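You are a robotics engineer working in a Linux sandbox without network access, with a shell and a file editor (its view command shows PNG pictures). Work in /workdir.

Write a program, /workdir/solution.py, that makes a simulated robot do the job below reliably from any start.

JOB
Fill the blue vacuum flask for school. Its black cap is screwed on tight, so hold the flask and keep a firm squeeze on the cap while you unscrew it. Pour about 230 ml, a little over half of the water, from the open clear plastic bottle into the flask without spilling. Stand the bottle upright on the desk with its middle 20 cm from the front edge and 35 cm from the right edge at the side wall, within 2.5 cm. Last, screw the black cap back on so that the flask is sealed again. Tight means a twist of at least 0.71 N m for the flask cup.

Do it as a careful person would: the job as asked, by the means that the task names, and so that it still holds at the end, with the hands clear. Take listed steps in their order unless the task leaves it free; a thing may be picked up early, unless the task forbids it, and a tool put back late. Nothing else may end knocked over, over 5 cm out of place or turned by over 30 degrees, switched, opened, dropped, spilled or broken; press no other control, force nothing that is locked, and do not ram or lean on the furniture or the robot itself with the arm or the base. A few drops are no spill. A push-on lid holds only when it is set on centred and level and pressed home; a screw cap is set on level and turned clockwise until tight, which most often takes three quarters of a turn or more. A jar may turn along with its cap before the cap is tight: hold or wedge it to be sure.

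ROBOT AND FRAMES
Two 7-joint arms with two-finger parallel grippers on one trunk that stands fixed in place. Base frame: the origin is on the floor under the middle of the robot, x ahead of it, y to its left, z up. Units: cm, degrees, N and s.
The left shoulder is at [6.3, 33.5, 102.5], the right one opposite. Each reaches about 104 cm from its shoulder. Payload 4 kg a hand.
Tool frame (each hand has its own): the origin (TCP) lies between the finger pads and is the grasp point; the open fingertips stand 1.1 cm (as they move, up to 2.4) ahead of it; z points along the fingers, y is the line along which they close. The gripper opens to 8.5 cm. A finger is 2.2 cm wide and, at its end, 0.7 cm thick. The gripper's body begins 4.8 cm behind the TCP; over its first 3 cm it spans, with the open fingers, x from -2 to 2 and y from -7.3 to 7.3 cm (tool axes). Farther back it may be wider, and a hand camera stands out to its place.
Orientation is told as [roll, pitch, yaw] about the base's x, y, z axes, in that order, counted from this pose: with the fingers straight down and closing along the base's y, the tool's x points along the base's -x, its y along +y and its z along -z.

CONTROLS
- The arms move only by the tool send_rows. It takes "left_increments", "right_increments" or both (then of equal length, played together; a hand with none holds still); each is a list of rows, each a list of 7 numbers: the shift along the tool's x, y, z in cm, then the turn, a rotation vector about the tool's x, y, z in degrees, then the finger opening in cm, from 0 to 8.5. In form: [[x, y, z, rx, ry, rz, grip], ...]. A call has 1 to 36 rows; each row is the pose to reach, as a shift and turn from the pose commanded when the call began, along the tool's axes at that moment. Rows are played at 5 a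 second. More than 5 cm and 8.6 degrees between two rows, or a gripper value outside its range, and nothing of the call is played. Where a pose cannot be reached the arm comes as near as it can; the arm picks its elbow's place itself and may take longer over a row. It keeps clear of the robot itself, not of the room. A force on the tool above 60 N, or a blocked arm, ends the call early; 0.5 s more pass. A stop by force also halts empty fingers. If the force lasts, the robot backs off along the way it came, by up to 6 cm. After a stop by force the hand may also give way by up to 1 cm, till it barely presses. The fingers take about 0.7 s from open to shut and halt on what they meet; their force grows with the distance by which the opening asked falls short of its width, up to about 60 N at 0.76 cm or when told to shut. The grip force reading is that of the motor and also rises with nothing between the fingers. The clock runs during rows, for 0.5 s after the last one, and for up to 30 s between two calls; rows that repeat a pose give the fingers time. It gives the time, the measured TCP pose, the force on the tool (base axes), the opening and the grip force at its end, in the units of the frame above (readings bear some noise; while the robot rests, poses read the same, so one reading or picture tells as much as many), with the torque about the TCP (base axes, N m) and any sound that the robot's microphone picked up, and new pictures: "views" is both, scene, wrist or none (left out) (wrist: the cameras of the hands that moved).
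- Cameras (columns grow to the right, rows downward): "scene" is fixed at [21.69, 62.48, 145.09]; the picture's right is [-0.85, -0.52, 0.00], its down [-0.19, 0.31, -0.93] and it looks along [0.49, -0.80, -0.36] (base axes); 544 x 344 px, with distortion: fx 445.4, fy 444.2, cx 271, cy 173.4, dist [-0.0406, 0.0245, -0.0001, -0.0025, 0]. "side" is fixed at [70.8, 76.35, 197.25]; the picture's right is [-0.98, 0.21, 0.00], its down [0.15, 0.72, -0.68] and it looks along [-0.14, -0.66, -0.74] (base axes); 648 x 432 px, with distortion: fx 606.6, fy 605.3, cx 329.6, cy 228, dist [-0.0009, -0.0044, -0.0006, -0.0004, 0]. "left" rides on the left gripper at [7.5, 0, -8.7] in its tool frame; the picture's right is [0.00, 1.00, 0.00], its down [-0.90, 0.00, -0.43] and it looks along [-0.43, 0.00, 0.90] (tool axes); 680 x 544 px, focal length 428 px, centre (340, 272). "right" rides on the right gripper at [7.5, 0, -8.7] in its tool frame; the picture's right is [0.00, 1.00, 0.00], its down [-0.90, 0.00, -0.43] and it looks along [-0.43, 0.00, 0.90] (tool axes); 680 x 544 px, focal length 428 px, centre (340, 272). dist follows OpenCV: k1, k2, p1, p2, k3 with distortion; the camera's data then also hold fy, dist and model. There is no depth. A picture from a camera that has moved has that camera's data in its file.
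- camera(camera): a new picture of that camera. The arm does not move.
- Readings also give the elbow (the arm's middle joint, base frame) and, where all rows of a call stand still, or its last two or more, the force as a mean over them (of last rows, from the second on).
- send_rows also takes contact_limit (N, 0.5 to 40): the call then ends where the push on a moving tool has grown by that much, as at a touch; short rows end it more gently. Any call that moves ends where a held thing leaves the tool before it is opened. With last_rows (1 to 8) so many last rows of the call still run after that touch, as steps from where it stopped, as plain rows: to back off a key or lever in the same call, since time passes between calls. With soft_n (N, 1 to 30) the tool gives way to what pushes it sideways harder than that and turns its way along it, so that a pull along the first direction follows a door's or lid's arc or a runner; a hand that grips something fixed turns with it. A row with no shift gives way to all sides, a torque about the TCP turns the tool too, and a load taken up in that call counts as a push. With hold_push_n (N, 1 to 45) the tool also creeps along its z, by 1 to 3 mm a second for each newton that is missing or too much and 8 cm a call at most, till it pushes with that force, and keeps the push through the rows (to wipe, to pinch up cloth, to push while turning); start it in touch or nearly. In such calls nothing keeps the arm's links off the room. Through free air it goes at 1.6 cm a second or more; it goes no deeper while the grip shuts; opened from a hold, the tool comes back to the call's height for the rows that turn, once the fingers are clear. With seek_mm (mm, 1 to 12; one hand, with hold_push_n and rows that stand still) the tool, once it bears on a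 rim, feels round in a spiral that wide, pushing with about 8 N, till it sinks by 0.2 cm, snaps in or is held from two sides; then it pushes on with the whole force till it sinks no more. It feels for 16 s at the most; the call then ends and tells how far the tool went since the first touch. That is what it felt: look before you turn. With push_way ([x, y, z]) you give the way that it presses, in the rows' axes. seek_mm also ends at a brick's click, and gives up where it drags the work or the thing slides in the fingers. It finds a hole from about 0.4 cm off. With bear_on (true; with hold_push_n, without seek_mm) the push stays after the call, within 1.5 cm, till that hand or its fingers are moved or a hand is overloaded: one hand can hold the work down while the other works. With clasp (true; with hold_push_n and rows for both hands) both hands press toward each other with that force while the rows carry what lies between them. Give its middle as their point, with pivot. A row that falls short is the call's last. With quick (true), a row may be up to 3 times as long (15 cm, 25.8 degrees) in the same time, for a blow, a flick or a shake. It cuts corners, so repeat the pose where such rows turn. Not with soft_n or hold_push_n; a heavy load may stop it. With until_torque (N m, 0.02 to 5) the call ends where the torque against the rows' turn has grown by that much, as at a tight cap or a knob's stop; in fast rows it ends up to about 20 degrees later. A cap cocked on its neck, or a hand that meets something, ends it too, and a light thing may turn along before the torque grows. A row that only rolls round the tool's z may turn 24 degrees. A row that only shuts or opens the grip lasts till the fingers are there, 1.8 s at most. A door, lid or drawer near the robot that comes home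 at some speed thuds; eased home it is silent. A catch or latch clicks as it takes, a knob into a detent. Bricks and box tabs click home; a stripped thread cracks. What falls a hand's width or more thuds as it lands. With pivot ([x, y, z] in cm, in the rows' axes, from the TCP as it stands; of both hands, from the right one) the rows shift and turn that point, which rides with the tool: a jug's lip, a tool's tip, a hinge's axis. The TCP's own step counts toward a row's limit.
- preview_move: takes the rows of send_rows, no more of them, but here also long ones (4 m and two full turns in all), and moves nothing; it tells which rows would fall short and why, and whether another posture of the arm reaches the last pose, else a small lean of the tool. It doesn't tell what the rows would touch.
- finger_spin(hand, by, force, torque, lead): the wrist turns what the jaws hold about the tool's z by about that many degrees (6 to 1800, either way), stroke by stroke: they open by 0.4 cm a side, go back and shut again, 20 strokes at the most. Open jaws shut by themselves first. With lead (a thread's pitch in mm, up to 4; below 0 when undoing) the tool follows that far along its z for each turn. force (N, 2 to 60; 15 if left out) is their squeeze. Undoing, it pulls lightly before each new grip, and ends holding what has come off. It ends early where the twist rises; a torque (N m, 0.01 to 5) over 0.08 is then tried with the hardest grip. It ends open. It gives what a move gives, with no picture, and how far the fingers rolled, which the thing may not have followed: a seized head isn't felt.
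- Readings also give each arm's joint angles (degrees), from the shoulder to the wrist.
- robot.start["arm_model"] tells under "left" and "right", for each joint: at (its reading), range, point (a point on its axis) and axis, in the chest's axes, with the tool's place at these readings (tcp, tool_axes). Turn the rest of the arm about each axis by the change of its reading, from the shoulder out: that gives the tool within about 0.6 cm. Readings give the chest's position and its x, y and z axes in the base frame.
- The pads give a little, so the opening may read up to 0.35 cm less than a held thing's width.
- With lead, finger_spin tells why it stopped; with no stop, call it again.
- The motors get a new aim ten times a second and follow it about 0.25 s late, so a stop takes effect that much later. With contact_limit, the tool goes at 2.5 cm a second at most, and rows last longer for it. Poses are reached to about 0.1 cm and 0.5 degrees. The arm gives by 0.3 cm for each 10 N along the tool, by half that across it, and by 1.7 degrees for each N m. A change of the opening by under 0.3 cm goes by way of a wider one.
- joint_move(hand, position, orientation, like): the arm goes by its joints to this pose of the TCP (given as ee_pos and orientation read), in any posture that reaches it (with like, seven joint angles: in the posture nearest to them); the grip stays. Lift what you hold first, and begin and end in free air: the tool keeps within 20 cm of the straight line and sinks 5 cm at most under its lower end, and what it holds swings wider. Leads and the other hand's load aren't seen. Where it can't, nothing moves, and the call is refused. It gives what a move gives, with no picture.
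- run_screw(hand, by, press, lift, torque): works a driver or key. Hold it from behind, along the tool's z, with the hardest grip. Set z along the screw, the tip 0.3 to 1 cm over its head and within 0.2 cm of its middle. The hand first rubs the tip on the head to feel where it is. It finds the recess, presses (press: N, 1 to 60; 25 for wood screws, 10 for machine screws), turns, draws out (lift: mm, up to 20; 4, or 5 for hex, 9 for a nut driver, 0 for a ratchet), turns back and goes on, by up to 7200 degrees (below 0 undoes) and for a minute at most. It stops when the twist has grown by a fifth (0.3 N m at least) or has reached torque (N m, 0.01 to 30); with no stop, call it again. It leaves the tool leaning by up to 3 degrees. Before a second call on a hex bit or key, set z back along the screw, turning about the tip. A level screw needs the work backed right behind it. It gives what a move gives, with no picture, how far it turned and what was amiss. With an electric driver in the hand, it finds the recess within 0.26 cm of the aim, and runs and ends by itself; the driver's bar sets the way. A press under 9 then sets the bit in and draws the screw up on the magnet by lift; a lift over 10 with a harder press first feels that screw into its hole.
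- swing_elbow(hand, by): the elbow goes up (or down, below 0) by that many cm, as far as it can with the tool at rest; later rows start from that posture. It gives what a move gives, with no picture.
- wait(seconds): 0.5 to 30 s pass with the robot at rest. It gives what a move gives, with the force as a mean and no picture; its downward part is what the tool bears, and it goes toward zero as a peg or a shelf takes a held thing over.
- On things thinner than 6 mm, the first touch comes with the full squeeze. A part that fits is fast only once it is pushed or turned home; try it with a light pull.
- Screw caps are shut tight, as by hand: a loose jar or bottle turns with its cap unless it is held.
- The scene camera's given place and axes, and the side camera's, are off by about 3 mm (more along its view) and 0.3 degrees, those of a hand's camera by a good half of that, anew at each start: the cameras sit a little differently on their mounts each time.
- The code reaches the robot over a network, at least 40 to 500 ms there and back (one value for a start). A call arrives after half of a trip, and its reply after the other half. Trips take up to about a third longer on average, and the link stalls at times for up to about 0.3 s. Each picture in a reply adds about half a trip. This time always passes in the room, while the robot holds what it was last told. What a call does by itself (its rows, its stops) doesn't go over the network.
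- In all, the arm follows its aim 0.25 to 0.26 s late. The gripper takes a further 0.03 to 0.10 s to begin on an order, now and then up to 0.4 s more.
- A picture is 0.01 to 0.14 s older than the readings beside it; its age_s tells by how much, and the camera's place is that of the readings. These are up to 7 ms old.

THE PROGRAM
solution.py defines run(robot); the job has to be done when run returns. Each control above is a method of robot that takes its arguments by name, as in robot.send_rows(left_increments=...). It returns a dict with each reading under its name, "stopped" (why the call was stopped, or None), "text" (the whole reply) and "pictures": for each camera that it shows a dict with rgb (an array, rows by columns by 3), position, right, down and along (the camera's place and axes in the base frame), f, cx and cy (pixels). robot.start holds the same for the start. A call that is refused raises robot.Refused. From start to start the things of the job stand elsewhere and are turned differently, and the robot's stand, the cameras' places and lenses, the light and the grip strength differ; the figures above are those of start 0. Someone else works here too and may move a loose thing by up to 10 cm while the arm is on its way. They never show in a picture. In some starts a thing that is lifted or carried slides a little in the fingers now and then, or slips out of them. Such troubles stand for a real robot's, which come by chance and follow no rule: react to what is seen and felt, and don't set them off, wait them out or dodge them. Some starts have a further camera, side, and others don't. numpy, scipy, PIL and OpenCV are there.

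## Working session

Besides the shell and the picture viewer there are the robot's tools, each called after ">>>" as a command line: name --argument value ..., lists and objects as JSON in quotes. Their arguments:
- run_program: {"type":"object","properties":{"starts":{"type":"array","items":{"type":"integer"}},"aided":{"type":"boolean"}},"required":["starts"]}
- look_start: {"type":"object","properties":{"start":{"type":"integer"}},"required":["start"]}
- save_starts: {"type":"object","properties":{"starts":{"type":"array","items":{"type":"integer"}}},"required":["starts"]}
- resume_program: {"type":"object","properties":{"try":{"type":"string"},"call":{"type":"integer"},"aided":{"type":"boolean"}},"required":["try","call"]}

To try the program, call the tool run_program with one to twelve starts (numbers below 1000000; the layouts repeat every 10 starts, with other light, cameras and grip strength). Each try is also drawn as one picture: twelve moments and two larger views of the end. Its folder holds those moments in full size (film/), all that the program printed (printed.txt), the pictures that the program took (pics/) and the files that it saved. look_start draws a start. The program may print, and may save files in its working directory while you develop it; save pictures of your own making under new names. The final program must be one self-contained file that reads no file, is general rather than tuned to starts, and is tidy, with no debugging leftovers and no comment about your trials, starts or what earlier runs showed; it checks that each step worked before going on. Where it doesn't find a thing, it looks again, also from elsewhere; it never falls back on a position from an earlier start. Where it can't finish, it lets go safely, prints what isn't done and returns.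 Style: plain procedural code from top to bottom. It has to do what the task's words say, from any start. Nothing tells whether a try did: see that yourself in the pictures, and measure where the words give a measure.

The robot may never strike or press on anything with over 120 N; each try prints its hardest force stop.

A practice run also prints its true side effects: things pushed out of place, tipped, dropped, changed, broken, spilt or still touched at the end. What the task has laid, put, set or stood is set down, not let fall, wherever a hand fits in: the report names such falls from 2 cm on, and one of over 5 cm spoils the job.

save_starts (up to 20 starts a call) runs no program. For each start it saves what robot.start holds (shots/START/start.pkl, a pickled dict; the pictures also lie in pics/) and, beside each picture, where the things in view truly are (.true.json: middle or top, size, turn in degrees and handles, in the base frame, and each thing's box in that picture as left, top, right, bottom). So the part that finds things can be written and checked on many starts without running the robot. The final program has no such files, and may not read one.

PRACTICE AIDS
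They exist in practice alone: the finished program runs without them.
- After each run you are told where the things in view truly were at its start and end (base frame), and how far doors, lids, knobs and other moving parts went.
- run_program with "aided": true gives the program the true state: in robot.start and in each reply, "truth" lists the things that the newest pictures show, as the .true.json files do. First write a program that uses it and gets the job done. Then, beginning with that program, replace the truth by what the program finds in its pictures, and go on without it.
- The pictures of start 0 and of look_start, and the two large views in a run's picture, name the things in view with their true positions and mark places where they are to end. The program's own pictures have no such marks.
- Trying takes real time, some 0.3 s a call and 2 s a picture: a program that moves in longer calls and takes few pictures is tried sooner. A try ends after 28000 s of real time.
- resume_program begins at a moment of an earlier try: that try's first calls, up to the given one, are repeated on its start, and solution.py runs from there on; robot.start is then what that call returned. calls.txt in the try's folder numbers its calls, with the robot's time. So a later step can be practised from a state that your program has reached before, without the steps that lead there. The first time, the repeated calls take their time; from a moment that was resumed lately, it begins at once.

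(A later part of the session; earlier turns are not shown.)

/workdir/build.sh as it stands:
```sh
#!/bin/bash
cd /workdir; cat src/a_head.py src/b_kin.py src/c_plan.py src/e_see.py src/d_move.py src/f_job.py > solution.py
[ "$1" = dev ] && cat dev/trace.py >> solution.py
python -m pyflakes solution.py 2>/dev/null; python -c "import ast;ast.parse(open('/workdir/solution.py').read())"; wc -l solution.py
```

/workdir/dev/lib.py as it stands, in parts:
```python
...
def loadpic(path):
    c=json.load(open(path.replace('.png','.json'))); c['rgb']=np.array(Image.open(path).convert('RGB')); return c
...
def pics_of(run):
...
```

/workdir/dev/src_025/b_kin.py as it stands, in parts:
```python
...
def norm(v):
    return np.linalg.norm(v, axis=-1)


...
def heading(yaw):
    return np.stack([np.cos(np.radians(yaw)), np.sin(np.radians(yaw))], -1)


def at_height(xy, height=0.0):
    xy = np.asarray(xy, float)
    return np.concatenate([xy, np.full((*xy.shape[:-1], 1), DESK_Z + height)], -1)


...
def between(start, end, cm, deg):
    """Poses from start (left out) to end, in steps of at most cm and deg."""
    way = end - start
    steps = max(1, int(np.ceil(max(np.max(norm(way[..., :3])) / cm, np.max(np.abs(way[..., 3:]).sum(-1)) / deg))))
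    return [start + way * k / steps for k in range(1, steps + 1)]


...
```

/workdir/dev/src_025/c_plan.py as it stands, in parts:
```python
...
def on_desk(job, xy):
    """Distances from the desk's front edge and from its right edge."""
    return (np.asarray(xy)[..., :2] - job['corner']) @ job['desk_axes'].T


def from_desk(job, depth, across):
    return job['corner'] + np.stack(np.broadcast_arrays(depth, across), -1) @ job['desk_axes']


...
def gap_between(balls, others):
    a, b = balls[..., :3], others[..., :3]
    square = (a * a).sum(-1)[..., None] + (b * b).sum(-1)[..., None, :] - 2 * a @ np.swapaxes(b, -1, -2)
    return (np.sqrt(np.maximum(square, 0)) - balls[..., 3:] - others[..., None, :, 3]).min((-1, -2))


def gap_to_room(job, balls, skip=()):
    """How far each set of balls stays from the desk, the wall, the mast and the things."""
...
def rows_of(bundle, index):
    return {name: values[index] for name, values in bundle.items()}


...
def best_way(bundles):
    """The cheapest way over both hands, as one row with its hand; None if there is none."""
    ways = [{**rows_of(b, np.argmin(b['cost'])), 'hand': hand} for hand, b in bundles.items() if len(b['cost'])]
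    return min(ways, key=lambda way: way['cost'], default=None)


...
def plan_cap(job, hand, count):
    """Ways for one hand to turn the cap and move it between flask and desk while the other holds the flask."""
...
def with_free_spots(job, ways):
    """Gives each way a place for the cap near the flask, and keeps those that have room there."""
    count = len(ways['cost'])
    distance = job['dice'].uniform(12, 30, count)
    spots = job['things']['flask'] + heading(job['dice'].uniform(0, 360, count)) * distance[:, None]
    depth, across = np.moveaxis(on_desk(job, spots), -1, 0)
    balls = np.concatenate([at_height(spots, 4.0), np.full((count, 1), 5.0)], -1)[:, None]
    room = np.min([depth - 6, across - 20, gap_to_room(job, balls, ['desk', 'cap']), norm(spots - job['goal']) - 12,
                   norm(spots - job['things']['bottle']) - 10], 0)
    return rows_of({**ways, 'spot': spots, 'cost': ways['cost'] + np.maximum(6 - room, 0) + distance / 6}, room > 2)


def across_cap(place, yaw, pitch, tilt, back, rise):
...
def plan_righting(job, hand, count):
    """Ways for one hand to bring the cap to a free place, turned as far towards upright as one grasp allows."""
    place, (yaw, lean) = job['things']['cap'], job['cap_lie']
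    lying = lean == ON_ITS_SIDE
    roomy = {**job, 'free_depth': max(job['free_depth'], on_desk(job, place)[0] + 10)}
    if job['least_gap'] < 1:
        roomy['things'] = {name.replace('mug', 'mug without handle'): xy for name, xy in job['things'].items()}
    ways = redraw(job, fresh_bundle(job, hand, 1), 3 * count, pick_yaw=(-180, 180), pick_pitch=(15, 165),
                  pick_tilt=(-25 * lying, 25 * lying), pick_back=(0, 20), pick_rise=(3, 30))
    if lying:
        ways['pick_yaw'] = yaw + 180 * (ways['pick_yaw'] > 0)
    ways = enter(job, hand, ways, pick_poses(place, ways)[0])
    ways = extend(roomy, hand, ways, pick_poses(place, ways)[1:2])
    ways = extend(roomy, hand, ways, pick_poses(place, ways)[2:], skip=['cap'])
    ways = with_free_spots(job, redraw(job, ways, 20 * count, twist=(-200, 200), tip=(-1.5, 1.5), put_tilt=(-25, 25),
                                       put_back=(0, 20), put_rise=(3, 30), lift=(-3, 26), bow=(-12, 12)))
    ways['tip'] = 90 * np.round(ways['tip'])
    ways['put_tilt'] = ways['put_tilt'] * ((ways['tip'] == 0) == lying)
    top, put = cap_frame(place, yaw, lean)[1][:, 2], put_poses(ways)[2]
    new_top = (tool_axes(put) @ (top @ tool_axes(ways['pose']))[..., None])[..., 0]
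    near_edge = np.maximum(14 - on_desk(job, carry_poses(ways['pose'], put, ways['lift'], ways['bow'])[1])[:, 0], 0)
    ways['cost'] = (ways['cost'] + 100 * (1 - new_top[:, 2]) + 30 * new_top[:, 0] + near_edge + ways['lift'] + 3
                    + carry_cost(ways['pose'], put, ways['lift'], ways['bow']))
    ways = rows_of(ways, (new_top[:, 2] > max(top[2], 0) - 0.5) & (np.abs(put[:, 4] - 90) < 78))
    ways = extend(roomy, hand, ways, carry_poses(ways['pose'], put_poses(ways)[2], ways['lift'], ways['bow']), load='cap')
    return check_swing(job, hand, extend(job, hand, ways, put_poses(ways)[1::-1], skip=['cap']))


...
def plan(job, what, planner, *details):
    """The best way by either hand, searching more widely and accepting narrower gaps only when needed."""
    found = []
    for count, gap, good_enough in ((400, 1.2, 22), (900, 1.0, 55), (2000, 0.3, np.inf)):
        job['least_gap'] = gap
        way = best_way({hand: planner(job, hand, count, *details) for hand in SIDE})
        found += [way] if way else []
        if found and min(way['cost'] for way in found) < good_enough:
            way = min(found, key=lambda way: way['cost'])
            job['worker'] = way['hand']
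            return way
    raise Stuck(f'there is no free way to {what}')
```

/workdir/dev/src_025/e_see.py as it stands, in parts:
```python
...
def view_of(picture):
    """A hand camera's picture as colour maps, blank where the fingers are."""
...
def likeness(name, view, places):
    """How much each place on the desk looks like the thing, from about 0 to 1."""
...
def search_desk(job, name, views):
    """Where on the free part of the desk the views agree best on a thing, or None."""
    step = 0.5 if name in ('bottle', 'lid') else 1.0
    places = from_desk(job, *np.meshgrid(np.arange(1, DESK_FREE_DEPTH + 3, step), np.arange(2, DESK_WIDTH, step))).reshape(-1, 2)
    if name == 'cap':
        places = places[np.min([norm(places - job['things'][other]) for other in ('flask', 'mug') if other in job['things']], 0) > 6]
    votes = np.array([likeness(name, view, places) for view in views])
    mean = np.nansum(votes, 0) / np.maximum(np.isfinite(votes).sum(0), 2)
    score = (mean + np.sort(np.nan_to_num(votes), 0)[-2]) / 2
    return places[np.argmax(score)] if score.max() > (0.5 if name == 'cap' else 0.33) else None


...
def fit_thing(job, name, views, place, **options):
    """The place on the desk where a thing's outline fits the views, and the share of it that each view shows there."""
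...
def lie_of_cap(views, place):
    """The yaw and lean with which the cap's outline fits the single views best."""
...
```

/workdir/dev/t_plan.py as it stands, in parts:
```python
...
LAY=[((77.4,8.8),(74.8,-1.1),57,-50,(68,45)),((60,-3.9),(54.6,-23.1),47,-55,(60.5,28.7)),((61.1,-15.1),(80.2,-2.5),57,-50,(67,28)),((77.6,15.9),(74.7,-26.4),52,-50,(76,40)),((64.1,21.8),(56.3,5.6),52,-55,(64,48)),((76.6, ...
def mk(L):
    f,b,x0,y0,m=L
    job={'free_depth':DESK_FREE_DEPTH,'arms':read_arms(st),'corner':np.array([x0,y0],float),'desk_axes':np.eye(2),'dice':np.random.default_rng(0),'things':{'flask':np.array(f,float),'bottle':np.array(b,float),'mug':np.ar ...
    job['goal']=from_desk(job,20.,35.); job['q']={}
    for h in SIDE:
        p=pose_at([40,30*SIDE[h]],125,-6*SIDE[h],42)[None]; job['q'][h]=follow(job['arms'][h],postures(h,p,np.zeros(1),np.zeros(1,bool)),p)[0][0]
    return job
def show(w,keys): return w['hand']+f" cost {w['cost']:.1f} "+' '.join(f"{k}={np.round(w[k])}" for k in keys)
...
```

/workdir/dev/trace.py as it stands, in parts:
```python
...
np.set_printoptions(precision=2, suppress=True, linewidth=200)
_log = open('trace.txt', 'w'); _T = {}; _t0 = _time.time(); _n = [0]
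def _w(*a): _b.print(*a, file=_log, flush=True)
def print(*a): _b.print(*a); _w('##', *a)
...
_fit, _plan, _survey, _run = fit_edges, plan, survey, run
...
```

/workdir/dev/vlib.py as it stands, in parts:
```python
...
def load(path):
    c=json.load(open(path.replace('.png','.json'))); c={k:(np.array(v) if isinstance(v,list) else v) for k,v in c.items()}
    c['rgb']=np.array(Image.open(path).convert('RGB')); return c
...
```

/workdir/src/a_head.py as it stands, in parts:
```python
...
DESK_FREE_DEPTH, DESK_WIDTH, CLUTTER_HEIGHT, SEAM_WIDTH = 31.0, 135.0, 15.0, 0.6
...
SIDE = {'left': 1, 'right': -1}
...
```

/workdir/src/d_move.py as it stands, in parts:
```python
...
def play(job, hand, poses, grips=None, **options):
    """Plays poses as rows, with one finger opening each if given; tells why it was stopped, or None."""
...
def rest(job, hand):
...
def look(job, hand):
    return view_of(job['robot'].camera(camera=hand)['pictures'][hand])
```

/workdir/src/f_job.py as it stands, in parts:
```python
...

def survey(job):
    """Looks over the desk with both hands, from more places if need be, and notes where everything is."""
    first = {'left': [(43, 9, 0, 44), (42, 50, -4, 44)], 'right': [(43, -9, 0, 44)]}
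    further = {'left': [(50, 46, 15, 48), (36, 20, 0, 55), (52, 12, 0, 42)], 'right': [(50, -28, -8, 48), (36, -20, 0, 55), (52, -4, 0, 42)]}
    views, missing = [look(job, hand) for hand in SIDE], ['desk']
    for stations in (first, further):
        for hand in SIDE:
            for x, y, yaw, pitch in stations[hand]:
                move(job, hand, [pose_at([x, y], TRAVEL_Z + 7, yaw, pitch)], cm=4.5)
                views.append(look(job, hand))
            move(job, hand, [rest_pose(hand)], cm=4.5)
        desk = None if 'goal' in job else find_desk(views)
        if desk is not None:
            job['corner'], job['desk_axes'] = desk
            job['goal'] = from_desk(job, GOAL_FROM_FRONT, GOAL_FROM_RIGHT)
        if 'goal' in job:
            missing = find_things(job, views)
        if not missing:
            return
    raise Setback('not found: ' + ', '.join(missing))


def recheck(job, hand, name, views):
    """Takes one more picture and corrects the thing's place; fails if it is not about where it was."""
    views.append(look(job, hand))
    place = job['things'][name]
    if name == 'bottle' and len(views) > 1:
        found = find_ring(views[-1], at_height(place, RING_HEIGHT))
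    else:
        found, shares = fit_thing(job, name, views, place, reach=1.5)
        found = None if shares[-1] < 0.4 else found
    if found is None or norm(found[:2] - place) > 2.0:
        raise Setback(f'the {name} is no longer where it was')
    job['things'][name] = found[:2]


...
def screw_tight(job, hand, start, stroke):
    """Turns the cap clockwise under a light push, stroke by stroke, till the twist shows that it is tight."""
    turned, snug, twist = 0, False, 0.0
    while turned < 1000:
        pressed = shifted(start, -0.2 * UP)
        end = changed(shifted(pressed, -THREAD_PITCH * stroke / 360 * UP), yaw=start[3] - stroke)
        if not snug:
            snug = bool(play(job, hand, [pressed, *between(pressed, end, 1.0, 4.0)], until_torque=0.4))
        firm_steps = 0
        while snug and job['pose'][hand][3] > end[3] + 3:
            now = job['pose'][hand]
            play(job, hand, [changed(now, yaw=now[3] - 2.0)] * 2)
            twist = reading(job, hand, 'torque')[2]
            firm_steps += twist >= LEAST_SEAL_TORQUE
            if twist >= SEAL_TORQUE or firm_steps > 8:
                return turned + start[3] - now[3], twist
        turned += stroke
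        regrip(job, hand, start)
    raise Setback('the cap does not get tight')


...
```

View /tmp/m1.png

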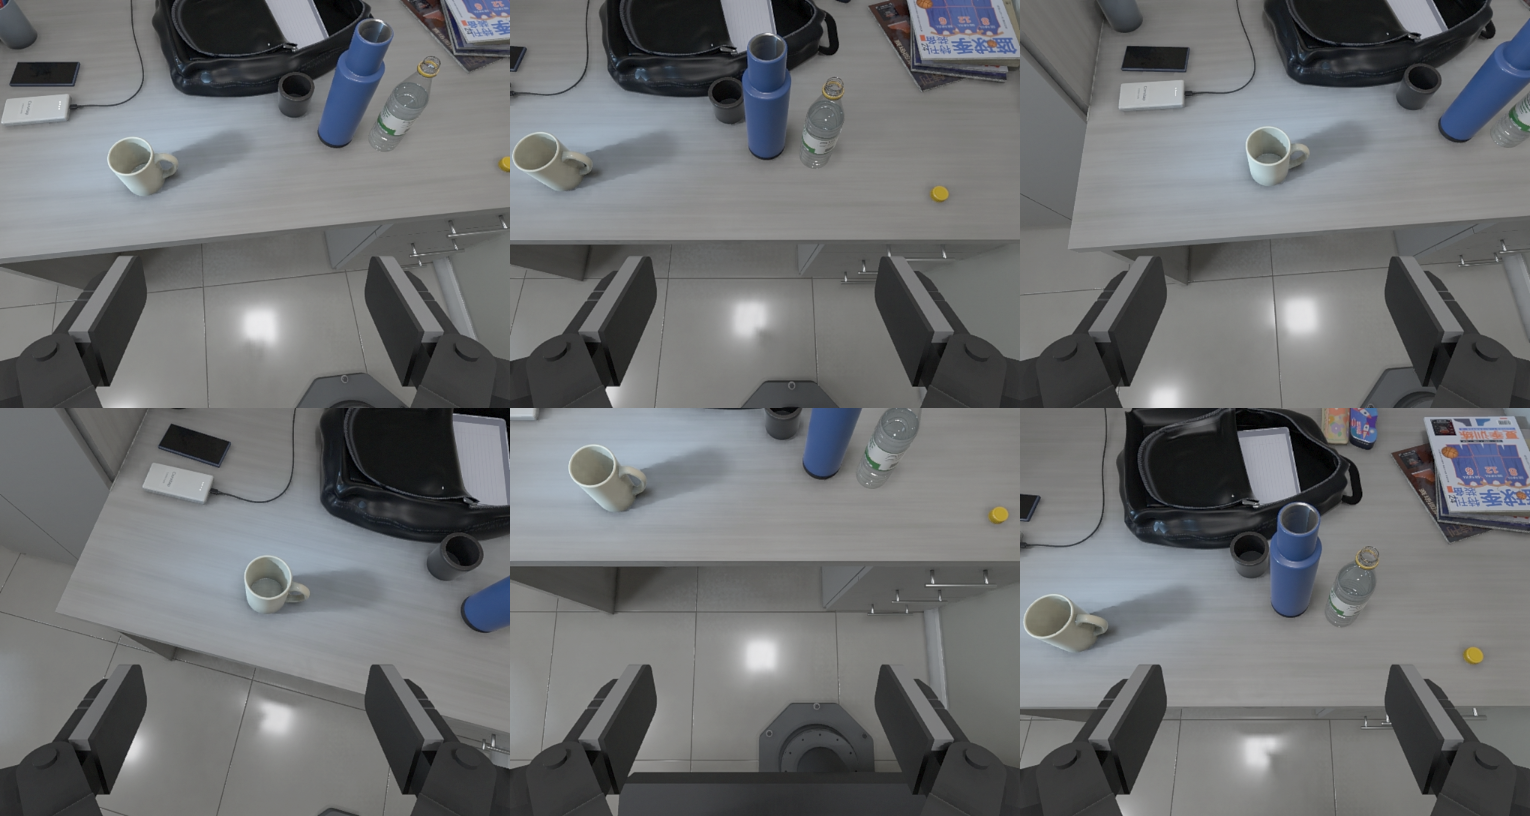

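```bash
cd /workdir && cat > dev/t_cap400.py <<'E'
exec(open('/workdir/dev/lib.py').read())
P=pics_of('runs/026_start400')
first=[view_of(loadpic(f)) for w,f,t in P[:5]]
views=[view_of(loadpic(f)) for w,f,t in P[7:12]]
job={'corner':np.array([57,-50.]),'desk_axes':np.eye(2),'things':{'flask':np.array([77.5,8.7]),'mug':np.array([70.8,49.])}}
places = from_desk(job, *np.meshgrid(np.arange(1, 60, 1.), np.arange(2, DESK_WIDTH, 1.))).reshape(-1, 2)
votes = np.array([likeness('cap', view, places) for view in views])
mean = np.nansum(votes, 0) / np.maximum(np.isfinite(votes).sum(0), 2)
score = (mean + np.sort(np.nan_to_num(votes), 0)[-2]) / 2
for k in range(6):
    i=np.argmax(score); p=places[i]; t=time.time()
    job['cap_lie']=lie_of_cap(views,p); q,sh=fit_thing(job,'cap',views,p)
    print(p,round(score[i],2),votes[:,i],job['cap_lie'],q,sh,round(time.time()-t,1)); score[norm(places-p)<7]=-1
E
python dev/t_cap400.py; grep -B9 "no longer" runs/026_start407/trace.txt | cut -c1-200; cat dev/t_plan2.py; grep -l "left the tool" runs/*/printed.txt
```

```text
[97. 68.] 0.71 [0.71  nan  nan 0.73  nan] (84, 90) [99.21 70.  ] [0.42  nan 0.65 0.4   nan] 6.2
[111. -21.] 0.68 [0.45 0.79 0.63  nan 0.72] (114, 90) [112.62 -21.48] [0.87 0.65 0.77  nan 0.76] 6.4
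[ 93. -28.] 0.6 [0.48 0.66 0.6   nan 0.62] (111, 90) [ 93.65 -28.05] [0.64 0.67 0.68  nan 0.68] 9.4
[97. 75.] 0.58 [0.58  nan  nan 0.59  nan] (264, 90) [99.71 74.92] [0.49  nan  nan 0.44  nan] 6.3
[ 94. -35.] 0.47 [0.39 0.49 0.42  nan 0.5 ] (261, 90) [ 96.52 -35.72] [0.64 0.59 0.69  nan 0.61] 8.7
[76.  6.] 0.46 [0.22 0.43 0.56 0.03 0.57] (321, 90) [76.75  8.17] [0.4  0.46 0.42 0.31 0.38] 11.3
[16] 50s survey<survey<run R PIC 
[17] 53s move<survey<survey R t=32.3 p=[40.09, -29.89, 124.88] F=[0.4, -1.3, 0.2] T=[0.04, 0.06, 0.05] g=8.52/0
   fit flask [63.37, 41.85, 78.0] -> [63.03, 41.03, 78.0] [0.86, nan, 0.89, 0.76, 0.88]
   fit bottle [74.69, 21.75, 78.0] -> [74.72, 21.73, 78.0] [0.95, nan, 0.92, 0.93, 0.77]
   SURVEY True (0, 0) [71.87, -15.23] {'mug': [66.52, 59.82], 'lid': [60.79, -24.63], 'flask': [63.03, 41.03], 'bottle': [74.72, 21.73]}
   PLAN unscrew the cap 17s cost=54.2 hold_yaw=67.1 hold_pitch=10.7 hold_height=10.5 hold_look=32.4 cap_yaw=-45.0 cap_pitch=76.1 stroke=85.5 spot_yaw=-18.9 spot=[67.3 11.5] hand=left
[18] 105s approach<hold_flask<open_flask R t=56.0 p=[59.21, 32.05, 118.0] F=[-0.6, -0.2, -0.1] T=[-0.01, 0.0, -0.02] g=8.52/0 q=[ 36.  44. -22.  46.  -8.  38.  27.] like=[ 36.  43. -21.  47.  -9.  38.
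[19] 109s recheck<approach<hold_flask R PIC 
   fit flask [63.03, 41.03, 78.0] -> [62.65, 40.76, 78.0] [0.37]
## Setback: the flask is no longer where it was.
exec(open('/workdir/dev/t_plan.py').read().split("if __name__")[0])
_ext=extend
def extend(job,hand,b,poses,**k):
    if not len(b['cost']): return b
    b=dict(b); b['c0']=b['cost']; n=len(b['cost']); r=_ext(job,hand,b,poses,**k)
    r['log']=np.c_[r['log'],r['cost']-r['c0']] if 'log' in r else np.c_[r['c0'],r['cost']-r['c0']]
    if VERB: print('     ',hand,n,'->',len(r['cost']))
    return r
VERB=0
for i in (0,1,2,3,7,8,9):
    job=mk(LAY[i]); job['least_gap']=1.0
    for h in SIDE:
        VERB=i in(0,2)
        w=best_way({h:plan_bottle(job,h,600,True)})
        if w: print(i,show(w,['bottle_yaw','bottle_pitch','pour_yaw','pour_side','lift_in','bow_in','goal_yaw','lift_out','bow_out']),w['log'],w['posture'])
        VERB=0
        w=best_way({h:plan_cap(job,h,600,np.zeros((1,1,4)))})
        if w: print(i,show(w,['hold_yaw','hold_pitch','cap_yaw','cap_pitch','stroke','spot','spot_yaw']),w['log'])
runs/017_start57/printed.txt
runs/018_start119/printed.txt
runs/022_start119/printed.txt
runs/025_start11/printed.txt
runs/026_start400/printed.txt
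```

```bash
cd /workdir && cat dev/t_plan.py | head -40; cat dev/t_right2.py; ls runs | tr '\n' ' '
```

```text
import sys,time,pickle,numpy as np
np.set_printoptions(precision=1,suppress=True,linewidth=170)
for f in 'a_head b_kin c_plan'.split(): exec(open(f'/workdir/src/{f}.py').read())
def joints_now(job,hand): return job['q'][hand][None]
st=pickle.load(open('/workdir/shots/8/start.pkl','rb'))
LAY=[((77.4,8.8),(74.8,-1.1),57,-50,(68,45)),((60,-3.9),(54.6,-23.1),47,-55,(60.5,28.7)),((61.1,-15.1),(80.2,-2.5),57,-50,(67,28)),((77.6,15.9),(74.7,-26.4),52,-50,(76,40)),((64.1,21.8),(56.3,5.6),52,-55,(64,48)),((76.6,22),(70.5,6.4),52,-50,(66,50)),((54.9,21),(54.7,-16.7),47,-50,(67,40)),((62.7,41),(74.3,21.8),52,-50,(64,54.5)),((71.3,16),(63.5,-16.7),52,-50,(65.5,32.7)),((71.8,26),(61.2,-5.2),47,-50,(60.5,35.6))]
def mk(L):
    f,b,x0,y0,m=L
    job={'free_depth':DESK_FREE_DEPTH,'arms':read_arms(st),'corner':np.array([x0,y0],float),'desk_axes':np.eye(2),'dice':np.random.default_rng(0),'things':{'flask':np.array(f,float),'bottle':np.array(b,float),'mug':np.array(m,float),'lid':np.array([x0+9.,y0+25])}}
    job['goal']=from_desk(job,20.,35.); job['q']={}
    for h in SIDE:
        p=pose_at([40,30*SIDE[h]],125,-6*SIDE[h],42)[None]; job['q'][h]=follow(job['arms'][h],postures(h,p,np.zeros(1),np.zeros(1,bool)),p)[0][0]
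    return job
def show(w,keys): return w['hand']+f" cost {w['cost']:.1f} "+' '.join(f"{k}={np.round(w[k])}" for k in keys)
def test(L):
    job=mk(L); t=time.time()
    w=plan(job,'uncap',plan_cap)
    print('  open ',show(w,['hold_yaw','hold_pitch','cap_yaw','cap_pitch','stroke','spot','spot_yaw']),f'{time.time()-t:.1f}s'); t=time.time()
    job['things']['cap']=w['spot']
    w=plan(job,'pour',plan_bottle,True)
    print('  pour ',show(w,['bottle_yaw','bottle_pitch','pour_yaw','pour_side','lift_in','bow_in','goal_yaw','lift_out','bow_out']),f'{time.time()-t:.1f}s'); t=time.time()
    job['things']['bottle']=job['goal']
    w=plan(job,'recap',plan_cap)
    print('  close',show(w,['hold_yaw','hold_pitch','cap_yaw','cap_pitch','stroke','spot_yaw']),f'{time.time()-t:.1f}s')
if __name__=='__main__':
    print(mk(LAY[0])['q'])
    for i,L in enumerate(LAY):
        print(i,L)
        try: test(L)
        except Stuck as e: print('  STUCK',e)
__name__='x'; exec(open('/workdir/dev/t_plan.py').read())
def wrap(n):
    f=globals()[n]
    def g(job,*a,**k):
        r=f(job,*a,**k); b=[x for x in a if isinstance(x,dict)][0]; print(f" {n[:4]} {len(b['cost'])}>{len(r['cost'])}",end=''); return r
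    globals()[n]=g
for n in ('enter','extend','with_free_spots','check_swing'): wrap(n)
for i,p,lie in [(8,(62.3,44.6),(216,90)),(2,(87,-20.5),(67,90)),(2,(80.8,-32.6),(0,180)),(4,(74.4,3),(122,90)),(2,(70.5,-30.9),(0,180)),(7,(68,31.7),(176,90)),(7,(78.7,42.3),(298,90)),(4,(76.7,35.9),(94,90)),(9,(76.3,49.7),(270,90)),(4,(68.2,-2.4),(83,90))]:
    job=mk(LAY[i]); job['things']['bottle']=job['goal']; job['things']['cap']=np.array(p,float); job['cap_lie']=lie; job['least_gap']=0.3
    for h in SIDE:
        print(i,p,lie,h,end=''); w=best_way({h:plan_righting(job,h,900)})
        print('',w and show(w,['pick_yaw','pick_pitch','pick_tilt','tip','twist']))
002_start7 003_start8 004_start8 005_start8 006_start8 007_start8 008_start8 009_start8 010_start8 011_start8 012_start8 013_start0 013_start1 013_start13 013_start17 013_start2 013_start4 013_start5 013_start6 013_start8 013_start9 015_start20 015_start21 015_start22 015_start23 015_start24 015_start25 015_start26 015_start27 015_start28 015_start29 015_start30 015_start37 016_start40 016_start41 016_start43 016_start46 017_start52 017_start54 017_start55 017_start57 018_start100 018_start101 018_start102 018_start103 018_start104 018_start105 018_start106 018_start107 018_start108 018_start109 018_start116 018_start119 020_start106 021_start100 022_start119 023_start100 024_start104 025_start102 025_start106 025_start11 025_start119 025_start300 025_start303 025_start304 025_start305 025_start307 025_start308 025_start309 025_start311 026_start400 026_start401 026_start402 026_start403 026_start404 026_start405 026_start406 026_start407 026_start408 026_start409 026_start417 026_start419 
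```

```bash
cd /workdir && for l in 0 1 2 3 4 5 6 7 8 9; do echo L$l $(for r in runs/02[56]_start*$l; do grep -m1 SURVEY $r/trace.txt | sed "s/.*'mug': \(\[[^]]*\]\).*/\1/"; done); done; cat > dev/t_funnel.py <<'E'
__name__='x'; exec(open('/workdir/dev/t_plan.py').read())
def wrap(n):
    f=globals()[n]
    def g(job,*a,**k):
        r=f(job,*a,**k); b=[x for x in a if isinstance(x,dict)][0]; print(f" {n[:4]} {len(b['cost'])}>{len(r['cost'])}",end=''); 
        if n=='extend' and 0<len(r['cost']) and V: print('\n      ',{k:np.percentile(r[k],[0,50,100]).round() for k in ('hold_yaw','hold_pitch','hold_height','cap_yaw','cap_pitch','stroke','cost') if k in r})
        return r
    globals()[n]=g
for n in ('enter','extend','with_free_spots','check_swing'): wrap(n)
V=1
L=list(LAY[7]); L[4]=(66.3,58.9)
job=mk(L); job['least_gap']=0.3
for h in SIDE:
    print(h,end=''); w=best_way({h:plan_cap(job,h,2000)})
    print('',w and show(w,['hold_yaw','hold_pitch','cap_yaw','cap_pitch','stroke','spot','spot_yaw']))
E
python dev/t_funnel.py
```

```text
L0 [71.43, 49.28] [70.79, 49.01]
L1 [61.34, 30.83] [61.07, 30.37] [60.07, 29.96]
L2 [70.93, 28.79] [70.93, 28.69]
L3 [78.78, 43.61] [78.19, 44.06]
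L4 [66.03, 51.61] [66.23, 51.91]
L5 [66.24, 54.81] [66.49, 55.52]
L6 [68.2, 43.5] [68.81, 44.0]
L7 [65.8, 59.9] [66.52, 59.82] [66.26, 58.91]
L8 [65.05, 33.68] [65.15, 34.12]
L9 [60.88, 37.03] [61.0, 36.9] [60.84, 36.47] [59.96, 36.84]
left chec 596>250 ente 2000>250 exte 250>173
       {'hold_yaw': array([48., 68., 91.]), 'hold_pitch': array([ 5., 15., 24.]), 'hold_height': array([ 8., 10., 12.]), 'cost': array([ 1.,  2., 29.])}
 exte 173>173
       {'hold_yaw': array([48., 68., 91.]), 'hold_pitch': array([ 5., 15., 24.]), 'hold_height': array([ 8., 10., 12.]), 'cost': array([ 1.,  2., 31.])}
 chec 2697>1842 ente 4000>1842 exte 1842>709
       {'hold_yaw': array([48., 71., 91.]), 'hold_pitch': array([ 5., 10., 24.]), 'hold_height': array([ 8.,  9., 12.]), 'cap_yaw': array([-65.,  27.,  89.]), 'cap_pitch': array([37., 64., 80.]), 'stroke': array([ 45.,  65., 100.]), 'cost': array([ 9., 21., 54.])}
 with 8000>382 exte 382>12
       {'hold_yaw': array([50., 59., 69.]), 'hold_pitch': array([ 6., 11., 17.]), 'hold_height': array([ 8.,  9., 10.]), 'cap_yaw': array([-42.,  11.,  70.]), 'cap_pitch': array([62., 67., 77.]), 'stroke': array([46., 60., 97.]), 'cost': array([26., 40., 57.])}
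 exte 12>4
       {'hold_yaw': array([50., 54., 63.]), 'hold_pitch': array([ 7., 13., 17.]), 'hold_height': array([ 9.,  9., 10.]), 'cap_yaw': array([-42.,  14.,  51.]), 'cap_pitch': array([65., 67., 77.]), 'stroke': array([48., 50., 97.]), 'cost': array([38., 54., 67.])}
 chec 4>4 left cost 39.5 hold_yaw=57.0 hold_pitch=7.0 cap_yaw=-42.0 cap_pitch=77.0 stroke=48.0 spot=[64. 15.] spot_yaw=-16.0
right chec 1415>761 ente 2000>761 exte 761>403
       {'hold_yaw': array([-74.,  31.,  91.]), 'hold_pitch': array([ 4., 16., 24.]), 'hold_height': array([ 8., 10., 12.]), 'cost': array([ 1.,  8., 34.])}
 exte 403>371
       {'hold_yaw': array([-71.,  35.,  91.]), 'hold_pitch': array([ 4., 16., 24.]), 'hold_height': array([ 8., 10., 12.]), 'cost': array([ 2., 11., 47.])}
 chec 85>36 ente 4000>36 exte 36>0 with 0>0 exte 0>0 exte 0>0 chec 0>0 None
```

```bash
cd /workdir && python - <<'E'
def sub(f,a,b):
    s=open(f).read(); assert s.count(a)==1,(f,a,s.count(a)); open(f,'w').write(s.replace(a,b))
sub('src/c_plan.py','''    """Gives each way a place for the cap near the flask, and keeps those that have room there."""
    count = len(ways['cost'])
    distance = job['dice'].uniform(12, 30, count)
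    spots = job['things']['flask'] + heading(job['dice'].uniform(0, 360, count)) * distance[:, None]
    depth, across = np.moveaxis(on_desk(job, spots), -1, 0)
    balls = np.concatenate([at_height(spots, 4.0), np.full((count, 1), 5.0)], -1)[:, None]
    room = np.min([depth - 6, across - 20, gap_to_room(job, balls, ['desk', 'cap']), norm(spots - job['goal']) - 12,
                   norm(spots - job['things']['bottle']) - 10], 0)
''','''    """Gives each way a place for the cap near the flask, and keeps those that have room there."""
    flask, count = job['things']['flask'], len(ways['cost'])
    depth = job['dice'].uniform(8, DESK_FREE_DEPTH - 7, count)
    across = on_desk(job, flask)[1] + job['dice'].uniform(-45, 45, count)
    spots = from_desk(job, depth, across)
    distance = norm(spots - flask)
    balls = np.concatenate([at_height(spots, 4.0), np.full((count, 1), 5.0)], -1)[:, None]
    room = np.min([depth - 6, across - 20, DESK_WIDTH - across - 10, distance - 10, norm(spots - job['goal']) - 12,
                   norm(spots - job['things']['bottle']) - 10, gap_to_room(job, balls, ['desk', 'cap']),
                   gap_between(balls, ways['other']) - 3], 0)
''')
E
python dev/t_funnel.py | head -16
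cat > dev/t_plan3.py <<'E'
__name__='x'; exec(open('/workdir/dev/t_plan.py').read())
MUG=[(71,49),(60.8,30.4),(70.9,28.7),(78.4,43.8),(66.1,51.8),(66.3,55.2),(68.5,43.8),(66.2,59.5),(65.1,33.9),(60.7,36.8)]
for i in eval(sys.argv[1]):
    o=[]
    for seed in range(int(sys.argv[2])):
        L=list(LAY[i]); L[4]=MUG[i]; job=mk(L); job['dice']=rng=np.random.default_rng(seed)
        for k in job['things']: job['things'][k]=job['things'][k]+rng.normal(0,0.5 if k=='mug' else 0.2,2)
        t=time.time()
        try:
            w=plan(job,'uncap',plan_cap); s=f"{w['cost']:.0f}{w['hand'][0]}/{time.time()-t:.0f}s{w['spot'].round()}"
            job['things']['cap']=w['spot']; w=plan(job,'pour',plan_bottle,True); s+=f" {w['cost']:.0f}{w['hand'][0]}"
            job['things']['bottle']=job['goal']; w=plan(job,'recap',plan_cap); s+=f" {w['cost']:.0f}{w['hand'][0]}"
        except Stuck as e: s=f'STUCK {e}'
        o.append(s)
    print(i,' | '.join(o),flush=True)
E
export OMP_NUM_THREADS=1 OPENBLAS_NUM_THREADS=1; (python dev/t_plan3.py '[7,0,1,2,3]' 4 > /tmp/p1 & python dev/t_plan3.py '[4,5,6,8,9]' 4 > /tmp/p2; wait); cat /tmp/p1 /tmp/p2
```

```text
left chec 596>250 ente 2000>250 exte 250>173
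       {'hold_yaw': array([48., 68., 91.]), 'hold_pitch': array([ 5., 15., 24.]), 'hold_height': array([ 8., 10., 12.]), 'cost': array([ 1.,  2., 29.])}
 exte 173>173
       {'hold_yaw': array([48., 68., 91.]), 'hold_pitch': array([ 5., 15., 24.]), 'hold_height': array([ 8., 10., 12.]), 'cost': array([ 1.,  2., 31.])}
 chec 2697>1842 ente 4000>1842 exte 1842>709
       {'hold_yaw': array([48., 71., 91.]), 'hold_pitch': array([ 5., 10., 24.]), 'hold_height': array([ 8.,  9., 12.]), 'cap_yaw': array([-65.,  27.,  89.]), 'cap_pitch': array([37., 64., 80.]), 'stroke': array([ 45.,  65., 100.]), 'cost': array([ 9., 21., 54.])}
 with 8000>1076 exte 1076>223
       {'hold_yaw': array([49., 66., 81.]), 'hold_pitch': array([ 5.,  9., 24.]), 'hold_height': array([ 8.,  9., 12.]), 'cap_yaw': array([-59.,  30.,  86.]), 'cap_pitch': array([46., 66., 80.]), 'stroke': array([45., 71., 99.]), 'cost': array([16., 36., 63.])}
 exte 223>110
       {'hold_yaw': array([49., 63., 79.]), 'hold_pitch': array([ 5.,  9., 22.]), 'hold_height': array([ 8.,  9., 12.]), 'cap_yaw': array([-58.,  32.,  86.]), 'cap_pitch': array([46., 62., 79.]), 'stroke': array([46., 70., 99.]), 'cost': array([21., 41., 74.])}
 chec 110>109 left cost 22.6 hold_yaw=64.0 hold_pitch=6.0 cap_yaw=29.0 cap_pitch=67.0 stroke=79.0 spot=[65.  4.] spot_yaw=-73.0
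right chec 1415>761 ente 2000>761 exte 761>403
       {'hold_yaw': array([-74.,  31.,  91.]), 'hold_pitch': array([ 4., 16., 24.]), 'hold_height': array([ 8., 10., 12.]), 'cost': array([ 1.,  8., 34.])}
 exte 403>371
       {'hold_yaw': array([-71.,  35.,  91.]), 'hold_pitch': array([ 4., 16., 24.]), 'hold_height': array([ 8., 10., 12.]), 'cost': array([ 2., 11., 47.])}
 chec 85>36 ente 4000>36 exte 36>0 with 0>0 exte 0>0 exte 0>0 chec 0>0 None
Still running in the background as job /tmp/bash_jobs.1000/37fbda8c3111 (pid 7817).
```

```bash
cat /tmp/p1 /tmp/p2
```

```text
7 19l/9s[72.  7.] 17r 11l | 20l/9s[67.  9.] 19r 14l | 22l/9s[68.  2.] 15r 15l | 22l/9s[68.  2.] 14r 17l
0 42l/14s[77. 31.] 22r 13l | 45l/6s[77. 29.] 19r 16l | 47l/7s[72. 31.] 23r 12l | 53l/13s[74. 31.] 25r 14l
1 21l/3s[68. 13.] 43r 13l | 25l/11s[68. 13.] 51l 14l | 21l/3s[69. 12.] 44r 14l | 24r/10s[66. 13.] 53r 17l
2 21l/4s[70.  8.] 36l 15l | 21l/11s[68.  9.] 35l 14l | 21l/3s[68. 12.] 33l 16r | 20r/9s[71.  7.] 44l 13l
3 19l/8s[63. 34.] 12l 15l | 22l/10s[64. 58.] 13l 14l | 22l/4s[65. 57.] 14r 18l | 22l/3s[63. 38.] 13r 16l
4 28r/13s[71. -2.] 14r 16l | 30r/12s[72. -2.] 15r 14l | 24r/11s[72.  1.] 15r 16l | 28r/11s[71.  1.] 13r 17l
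5 25l/6s[62. 36.] 11l 17l | 29l/6s[62. 33.] 14r 20l | 20l/2s[63. 39.] 12r 15l | 23l/7s[63. 36.] 11r 17l
6 21l/5s[59. 65.] 21r 12l | 21r/5s[64.  8.] 19r 20l | 18l/5s[62.  1.] 23r 19l | 20l/5s[58. 62.] 19r 14l
8 18l/3s[66. 56.] 16l 14l | 20l/9s[68. 59.] 13l 14l | 19l/4s[69. 61.] 15l 10l | 20l/10s[66. 57.] 14l 11l
9 28l/9s[66. 57.] 14r 24l | 34l/8s[67. 58.] 13l 26l | 30l/10s[66. 56.] 15r 27l | 32l/10s[63. 56.] 15r 31l
```

```bash
cd /workdir && cat > dev/t_capnew.py <<'E'
exec(open('/workdir/dev/lib.py').read())
for run in sorted(sum((glob.glob(p) for p in sys.argv[1:]),[])):
    s=int(run.split('start')[1]); L=LAY[s%10]; job={'corner':np.array(L[2:4],float),'desk_axes':np.eye(2),'things':{}}
    try: P=pics_of(run)
    except Exception as e: print(run,'skip'); continue
    # group survey pictures by their place in the trace
    groups=[];cur=[];k=0
    for l in open(run+'/trace.txt'):
        if ' PIC' in l:
            if k<len(P) and P[k][0].startswith('survey'): cur.append(P[k][1])
            k+=1
        elif ('SURVEY' in l or 'not found' in l) and cur: groups.append((cur,l)); cur=[]
    first=[view_of(loadpic(f)) for f in groups[0][0]]
    places = from_desk(job, *np.meshgrid(np.arange(1, 60, 1.), np.arange(2, DESK_WIDTH, 1.))).reshape(-1, 2)
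    o=[];seen=0
    for g,l in groups[1:]:
        if 'not found' in l:
            seen+=1
            if seen>1: continue
        m=re.search(r"'cap': (\[[^]]*\])",l); old=np.array(eval(m[1])) if m else None
        for gg in ([g[:5]] if len(g)==5 else [g[:5],g]):
            views=[view_of(loadpic(f)) for f in gg]
            votes=np.array([likeness('cap',v,places)-likeness('cap',min(first,key=lambda e:norm(e['at']-v['at'])),places) for v in views])
            mean = np.nansum(votes, 0) / np.maximum(np.isfinite(votes).sum(0), 2)
            score = (mean + np.sort(np.nan_to_num(votes), 0)[-2]) / 2
            i=np.argmax(score); p=places[i]; rest=score[norm(places-p)>9]
            o.append(f"{score[i]:.2f}/{rest.max():.2f}"+(f"~{norm(p-old):.1f}" if old is not None else 'on' if 'True' in l else f'{p}')+('*' if len(gg)>5 else ''))
    print(run[5:],' '.join(o),flush=True)
E
export OMP_NUM_THREADS=1 OPENBLAS_NUM_THREADS=1; (python dev/t_capnew.py 'runs/026*' runs/017_start57 runs/018_start119 > /tmp/p1 & python dev/t_capnew.py 'runs/025*' 'runs/018_start10[0-5]'> /tmp/p2; wait); cat /tmp/p1 /tmp/p2
```

```text
017_start57 0.96/0.29~0.3 0.96/0.29~0.3 0.96/0.29~0.3 0.27/0.26on
018_start119 0.86/0.22~0.7 0.87/0.25~0.7
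026_start400 0.79/0.29[85. 16.] 0.86/0.30[84. 16.]*
026_start401 0.86/0.26~0.7 0.87/0.44~1.2 0.28/0.18on
026_start402 0.97/0.25~0.5 0.98/0.44~0.5 0.31/0.15on
026_start403 0.96/0.24~0.6 0.95/0.28~0.6 0.28/0.20on
026_start404 1.00/0.25~0.7 1.06/0.24~0.7 0.23/0.13on
026_start405 0.97/0.23~0.9 0.97/0.23~0.9 0.23/0.17on
026_start406 0.83/0.23~0.9 0.82/0.23~0.8 0.24/0.14on
026_start407 0.07/0.06on 0.97/0.29~0.3 0.98/0.32~0.3 0.30/0.24on
026_start408 0.96/0.27~0.7 0.96/0.26~0.7 0.26/0.10on
026_start409 0.93/0.23~1.2 0.92/0.25~0.2 0.25/0.14on
026_start417 
026_start419 0.92/0.20~0.5 0.91/0.23~0.6 0.23/0.12on
018_start100 0.94/0.29~0.6 0.94/0.30~0.5 0.27/0.26on
018_start101 0.88/0.23~0.5 0.88/0.32~0.5 0.26/0.19on
018_start102 0.98/0.26~0.6 0.98/0.36~0.6 0.24/0.15on
018_start103 0.94/0.22~1.4 0.94/0.27~1.4 0.29/0.16on
018_start104 1.00/0.24~0.5 1.06/0.28~1.0 0.30/0.13on
018_start105 0.95/0.22~1.0 0.94/0.28~1.0 0.29/0.24on
025_start102 0.98/0.24~0.7 0.98/0.42~0.7 0.34/0.13on
025_start106 0.88/0.25~1.5 0.87/0.25~1.5 0.25/0.14on
025_start11 0.89/0.23~0.5 0.89/0.24~0.5 0.89/0.41~0.6 0.29/0.17on
025_start119 0.95/0.20~0.4 0.95/0.23~0.4 0.24/0.13on
025_start300 0.97/0.26~0.9 0.97/0.24~0.9 0.21/0.21on
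025_start303 0.96/0.23~0.6 0.96/0.26~0.6 0.28/0.19on
025_start304 0.98/0.21~0.5 1.03/0.32~1.5 0.27/0.15on
025_start305 0.95/0.21~0.6 0.95/0.22~0.6 0.96/0.27~0.6 0.28/0.16on
025_start307 0.95/0.29~0.8 0.97/0.30~0.3 0.28/0.28on
025_start308 0.98/0.21~0.2 0.98/0.28~1.2 0.27/0.14on
025_start309 0.96/0.21~0.6 0.96/0.24~0.6 0.26/0.14on
025_start311 0.86/0.26~0.6 0.87/0.40~0.6 0.33/0.18on
```

```bash
cd /workdir && python - <<'E'
def sub(f,a,b):
    s=open(f).read(); assert s.count(a)==1,(f,a,s.count(a)); open(f,'w').write(s.replace(a,b))
sub('src/c_plan.py',"np.maximum(6 - room, 0) + distance / 6}, room > 2)","cost}, room > 2)")
sub('src/c_plan.py',"""    return rows_of({**ways, 'spot': spots, 'cost': ways['cost'] + cost}, room > 2)""","""    cost = ways['cost'] + np.maximum(6 - room, 0) + distance / 6 + np.maximum(distance - 24, 0) / 2
    return rows_of({**ways, 'spot': spots, 'cost': cost}, room > 2)""")
sub('src/c_plan.py',"(2000, 0.3, np.inf)):","(2000, 0.3, np.inf), (5000, 0.3, np.inf)):")
sub('src/c_plan.py',"""    roomy = {**job, 'free_depth': max(job['free_depth'], on_desk(job, place)[0] + 10)}
    if job['least_gap'] < 1:
""","""    roomy = {**job, 'free_depth': max(job['free_depth'], on_desk(job, place)[0] + 5)}
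    if job['least_gap'] < 1:
        roomy['free_depth'] += 5
""")
sub('src/e_see.py','''    """Where on the free part of the desk the views agree best on a thing, or None."""
    step = 0.5 if name in ('bottle', 'lid') else 1.0
    places = from_desk(job, *np.meshgrid(np.arange(1, DESK_FREE_DEPTH + 3, step), np.arange(2, DESK_WIDTH, step))).reshape(-1, 2)
    if name == 'cap':
        places = places[np.min([norm(places - job['things'][other]) for other in ('flask', 'mug') if other in job['things']], 0) > 6]
    votes = np.array([likeness(name, view, places) for view in views])
''','''    """Where on the desk the views agree best on a thing, or None. For the cap, only what is newly dark counts."""
    step = 0.5 if name in ('bottle', 'lid') else 1.0
    depths = np.arange(1, DESK_FREE_DEPTH + (14 if name == 'cap' else 3), step)
    places = from_desk(job, *np.meshgrid(depths, np.arange(2, DESK_WIDTH, step))).reshape(-1, 2)
    votes = np.array([likeness(name, view, places) for view in views])
    if name == 'cap':
        earlier = [min(job['first_views'], key=lambda first: norm(first['at'] - view['at'])) for view in views]
        votes -= np.array([likeness(name, view, places) for view in earlier])
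        votes[:, norm(places - job['things']['flask']) < 6] = 0
''')
E
cat > dev/t_cap400.py <<'E'
__name__='x'; exec(open('/workdir/dev/t_plan.py').read()); LAY5=LAY; exec(open('/workdir/dev/lib.py').read()); LAY=LAY5
P=pics_of('runs/026_start400')
job=mk(LAY[0]); job['things']['mug']=np.array([70.8,49.])
job['first_views']=[view_of(loadpic(f)) for w,f,t in P[:5]]
for views in ([view_of(loadpic(f)) for w,f,t in P[7:12]],[view_of(loadpic(f)) for w,f,t in P[7:18]]):
    p=search_desk(job,'cap',views); job['cap_lie']=lie_of_cap(views,p); q,sh=fit_thing(job,'cap',views,p); print(p,job['cap_lie'],q,sh)
job['things']['cap']=q; job['cap_lie']=(0,180)
t=time.time(); w=plan(job,'pour',plan_bottle,True); print(show(w,['bottle_yaw','bottle_pitch','pour_yaw','pour_side']),time.time()-t)
job['things']['bottle']=job['goal']
t=time.time(); w=plan(job,'right',plan_righting); print(show(w,['pick_yaw','pick_pitch','pick_tilt','tip','twist','spot','lift']),job['least_gap'],time.time()-t)
E
python dev/t_cap400.py
```

```text
[85. 16.] (0, 180) [85.37 16.72] [0.97 0.22 0.98 0.97 0.44]
[84. 16.] (0, 180) [85.38 16.66] [0.97 0.22 0.97 0.98 0.42 0.88 0.94 0.87 0.44 0.43 0.55]
right cost 19.8 bottle_yaw=54.0 bottle_pitch=10.0 pour_yaw=81.0 pour_side=-1.0 27.27814793586731
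left cost 134.2 pick_yaw=-57.0 pick_pitch=25.0 pick_tilt=0.0 tip=90.0 twist=144.0 spot=[67. 17.] lift=-3.0 0.3 17.258569478988647
```

```bash
cd /workdir && python - <<'E'
def sub(f,a,b):
    s=open(f).read(); assert s.count(a)==1,(f,a,s.count(a)); open(f,'w').write(s.replace(a,b))
sub('src/c_plan.py',"new_top[:, 2] > max(top[2], 0) - 0.5","new_top[:, 2] > top[2] - 0.5")
sub('src/f_job.py',"shares[-1] < 0.4","shares[-1] < 0.3")
sub('src/f_job.py',"""    views, missing = [look(job, hand) for hand in SIDE], ['desk']
""","""    views, missing = [look(job, hand) for hand in SIDE], ['desk']
    job.setdefault('first_views', views)
""")
sub('src/f_job.py',"""    turned, snug, twist = 0, False, 0.0
""","""    turned, twist, firm_steps = 0, 0.0, 0
""")
sub('src/f_job.py',"""        if not snug:
            snug = bool(play(job, hand, [pressed, *between(pressed, end, 1.0, 4.0)], until_torque=0.4))
        firm_steps = 0
        while snug and job['pose'][hand][3] > end[3] + 3:
""","""        if twist < 0.25:
            play(job, hand, [pressed, *between(pressed, end, 1.0, 4.0)], until_torque=0.4)
        while job['pose'][hand][3] > end[3] + 3:
""")
sub('dev/trace.py',"""def survey(job):
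    _survey(job);""","""def survey(job):
    if _FIRST and 'first_views' not in job:
        import glob, json
        from PIL import Image
        fs = [f for f in sorted(glob.glob(f'/workdir/runs/{_FIRST}/pics/*.png')) if '/000' not in f][:5]
        job['first_views'] = [view_of({**json.load(open(f[:-3] + 'json')), 'rgb': np.array(Image.open(f).convert('RGB'))}) for f in fs]
    _survey(job);""")
sub('dev/trace.py',"_log = open(","_FIRST = '026_start400'\n_log = open(")
E
./build.sh dev; sed -n 55,75p runs/026_start400/calls.txt | cut -c1-120
```

```text
1348 solution.py
55 148.4 s joint_move
56 148.5 s camera
57 148.8 s camera
58 150.7 s send_rows
59 150.8 s camera
60 153.7 s send_rows
61 153.8 s camera
62 155.6 s send_rows
63 157.4 s send_rows
64 157.5 s camera
65 159.6 s send_rows
66 164.0 s send_rows
67 164.2 s camera
68 167.1 s send_rows
69 167.2 s camera
70 169.6 s send_rows
71 169.7 s camera
72 172.4 s send_rows
73 173.8 s send_rows
74 173.9 s camera
75 176.2 s send_rows
```

>>> resume_program --try "026_start400" --call 55 --aided true

```text
start 400: the program ran to its end; ended at 435 s after 114 calls; force stops 0; side effects: none; picture: runs/027_start400/film.png
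truly, at the start (base frame, cm): vacuum flask middle [77.4, 8.8, 90.6], turned 146.0 degrees; water bottle middle [74.8, -1.1, 88.6], turned -179.0 degrees; desk front strip top [70.5, 19.0, 78.0], turned -90.0 degrees; light switch rocker middle [21.3, -48.6, 129.3], turned to 7.0 degrees (shut -7.0, open 7.0)
truly, at the end (base frame, cm): vacuum flask middle [77.3, 8.7, 90.6], turned 146.0 degrees; water bottle middle [76.7, -14.9, 88.6], turned 164.0 degrees; desk front strip top [70.5, 19.0, 78.0], turned -90.0 degrees; light switch rocker middle [21.3, -48.6, 129.3], turned to 7.0 degrees (shut -7.0, open 7.0); second light switch rocker middle [18.6, -48.6, 129.3], turned to 7.0 degrees (shut -7.0, open 7.0)
truly, parts that move: light switch rocker turns from -7 (shut) to 7 (open) degrees: 7 at the start, 7 to 7 on the way, 7 at the end; backpack zip pull turns from 0 (shut) to 175 (open) degrees: 24.9 at the start, 24.9 to 24.9 on the way, 24.9 at the end; document case lid turns from 0 (shut) to 175 (open) degrees: -0 at the start, -0 to -0 on the way, -0 at the end; top drawer unit drawer slides from 0 (shut) to 445 (open) mm: 0 at the start, 0 to 0 on the way, 0 at the end; dark brown magazine cover turns from 0 (shut) to 180 (open) degrees: -0 at the start, -0 to -0 on the way, -0 at the end; white basketball magazine cover turns from 0 (shut) to 180 (open) degrees: -0 at the start, -0 to -0 on the way, -0 at the end; navy magazine cover turns from 0 (shut) to 180 (open) degrees: -0 at the start, -0 to -0 on the way, -0 at the end; magazine with the red title cover turns from 0 (shut) to 180 (open) degrees: -0 at the start, -0 to -0 on the way, -0 at the end
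223 ml are in the flask.
The cap is tight after 354 degrees, with 1.05 N m.
The job is done.
real 1426
```

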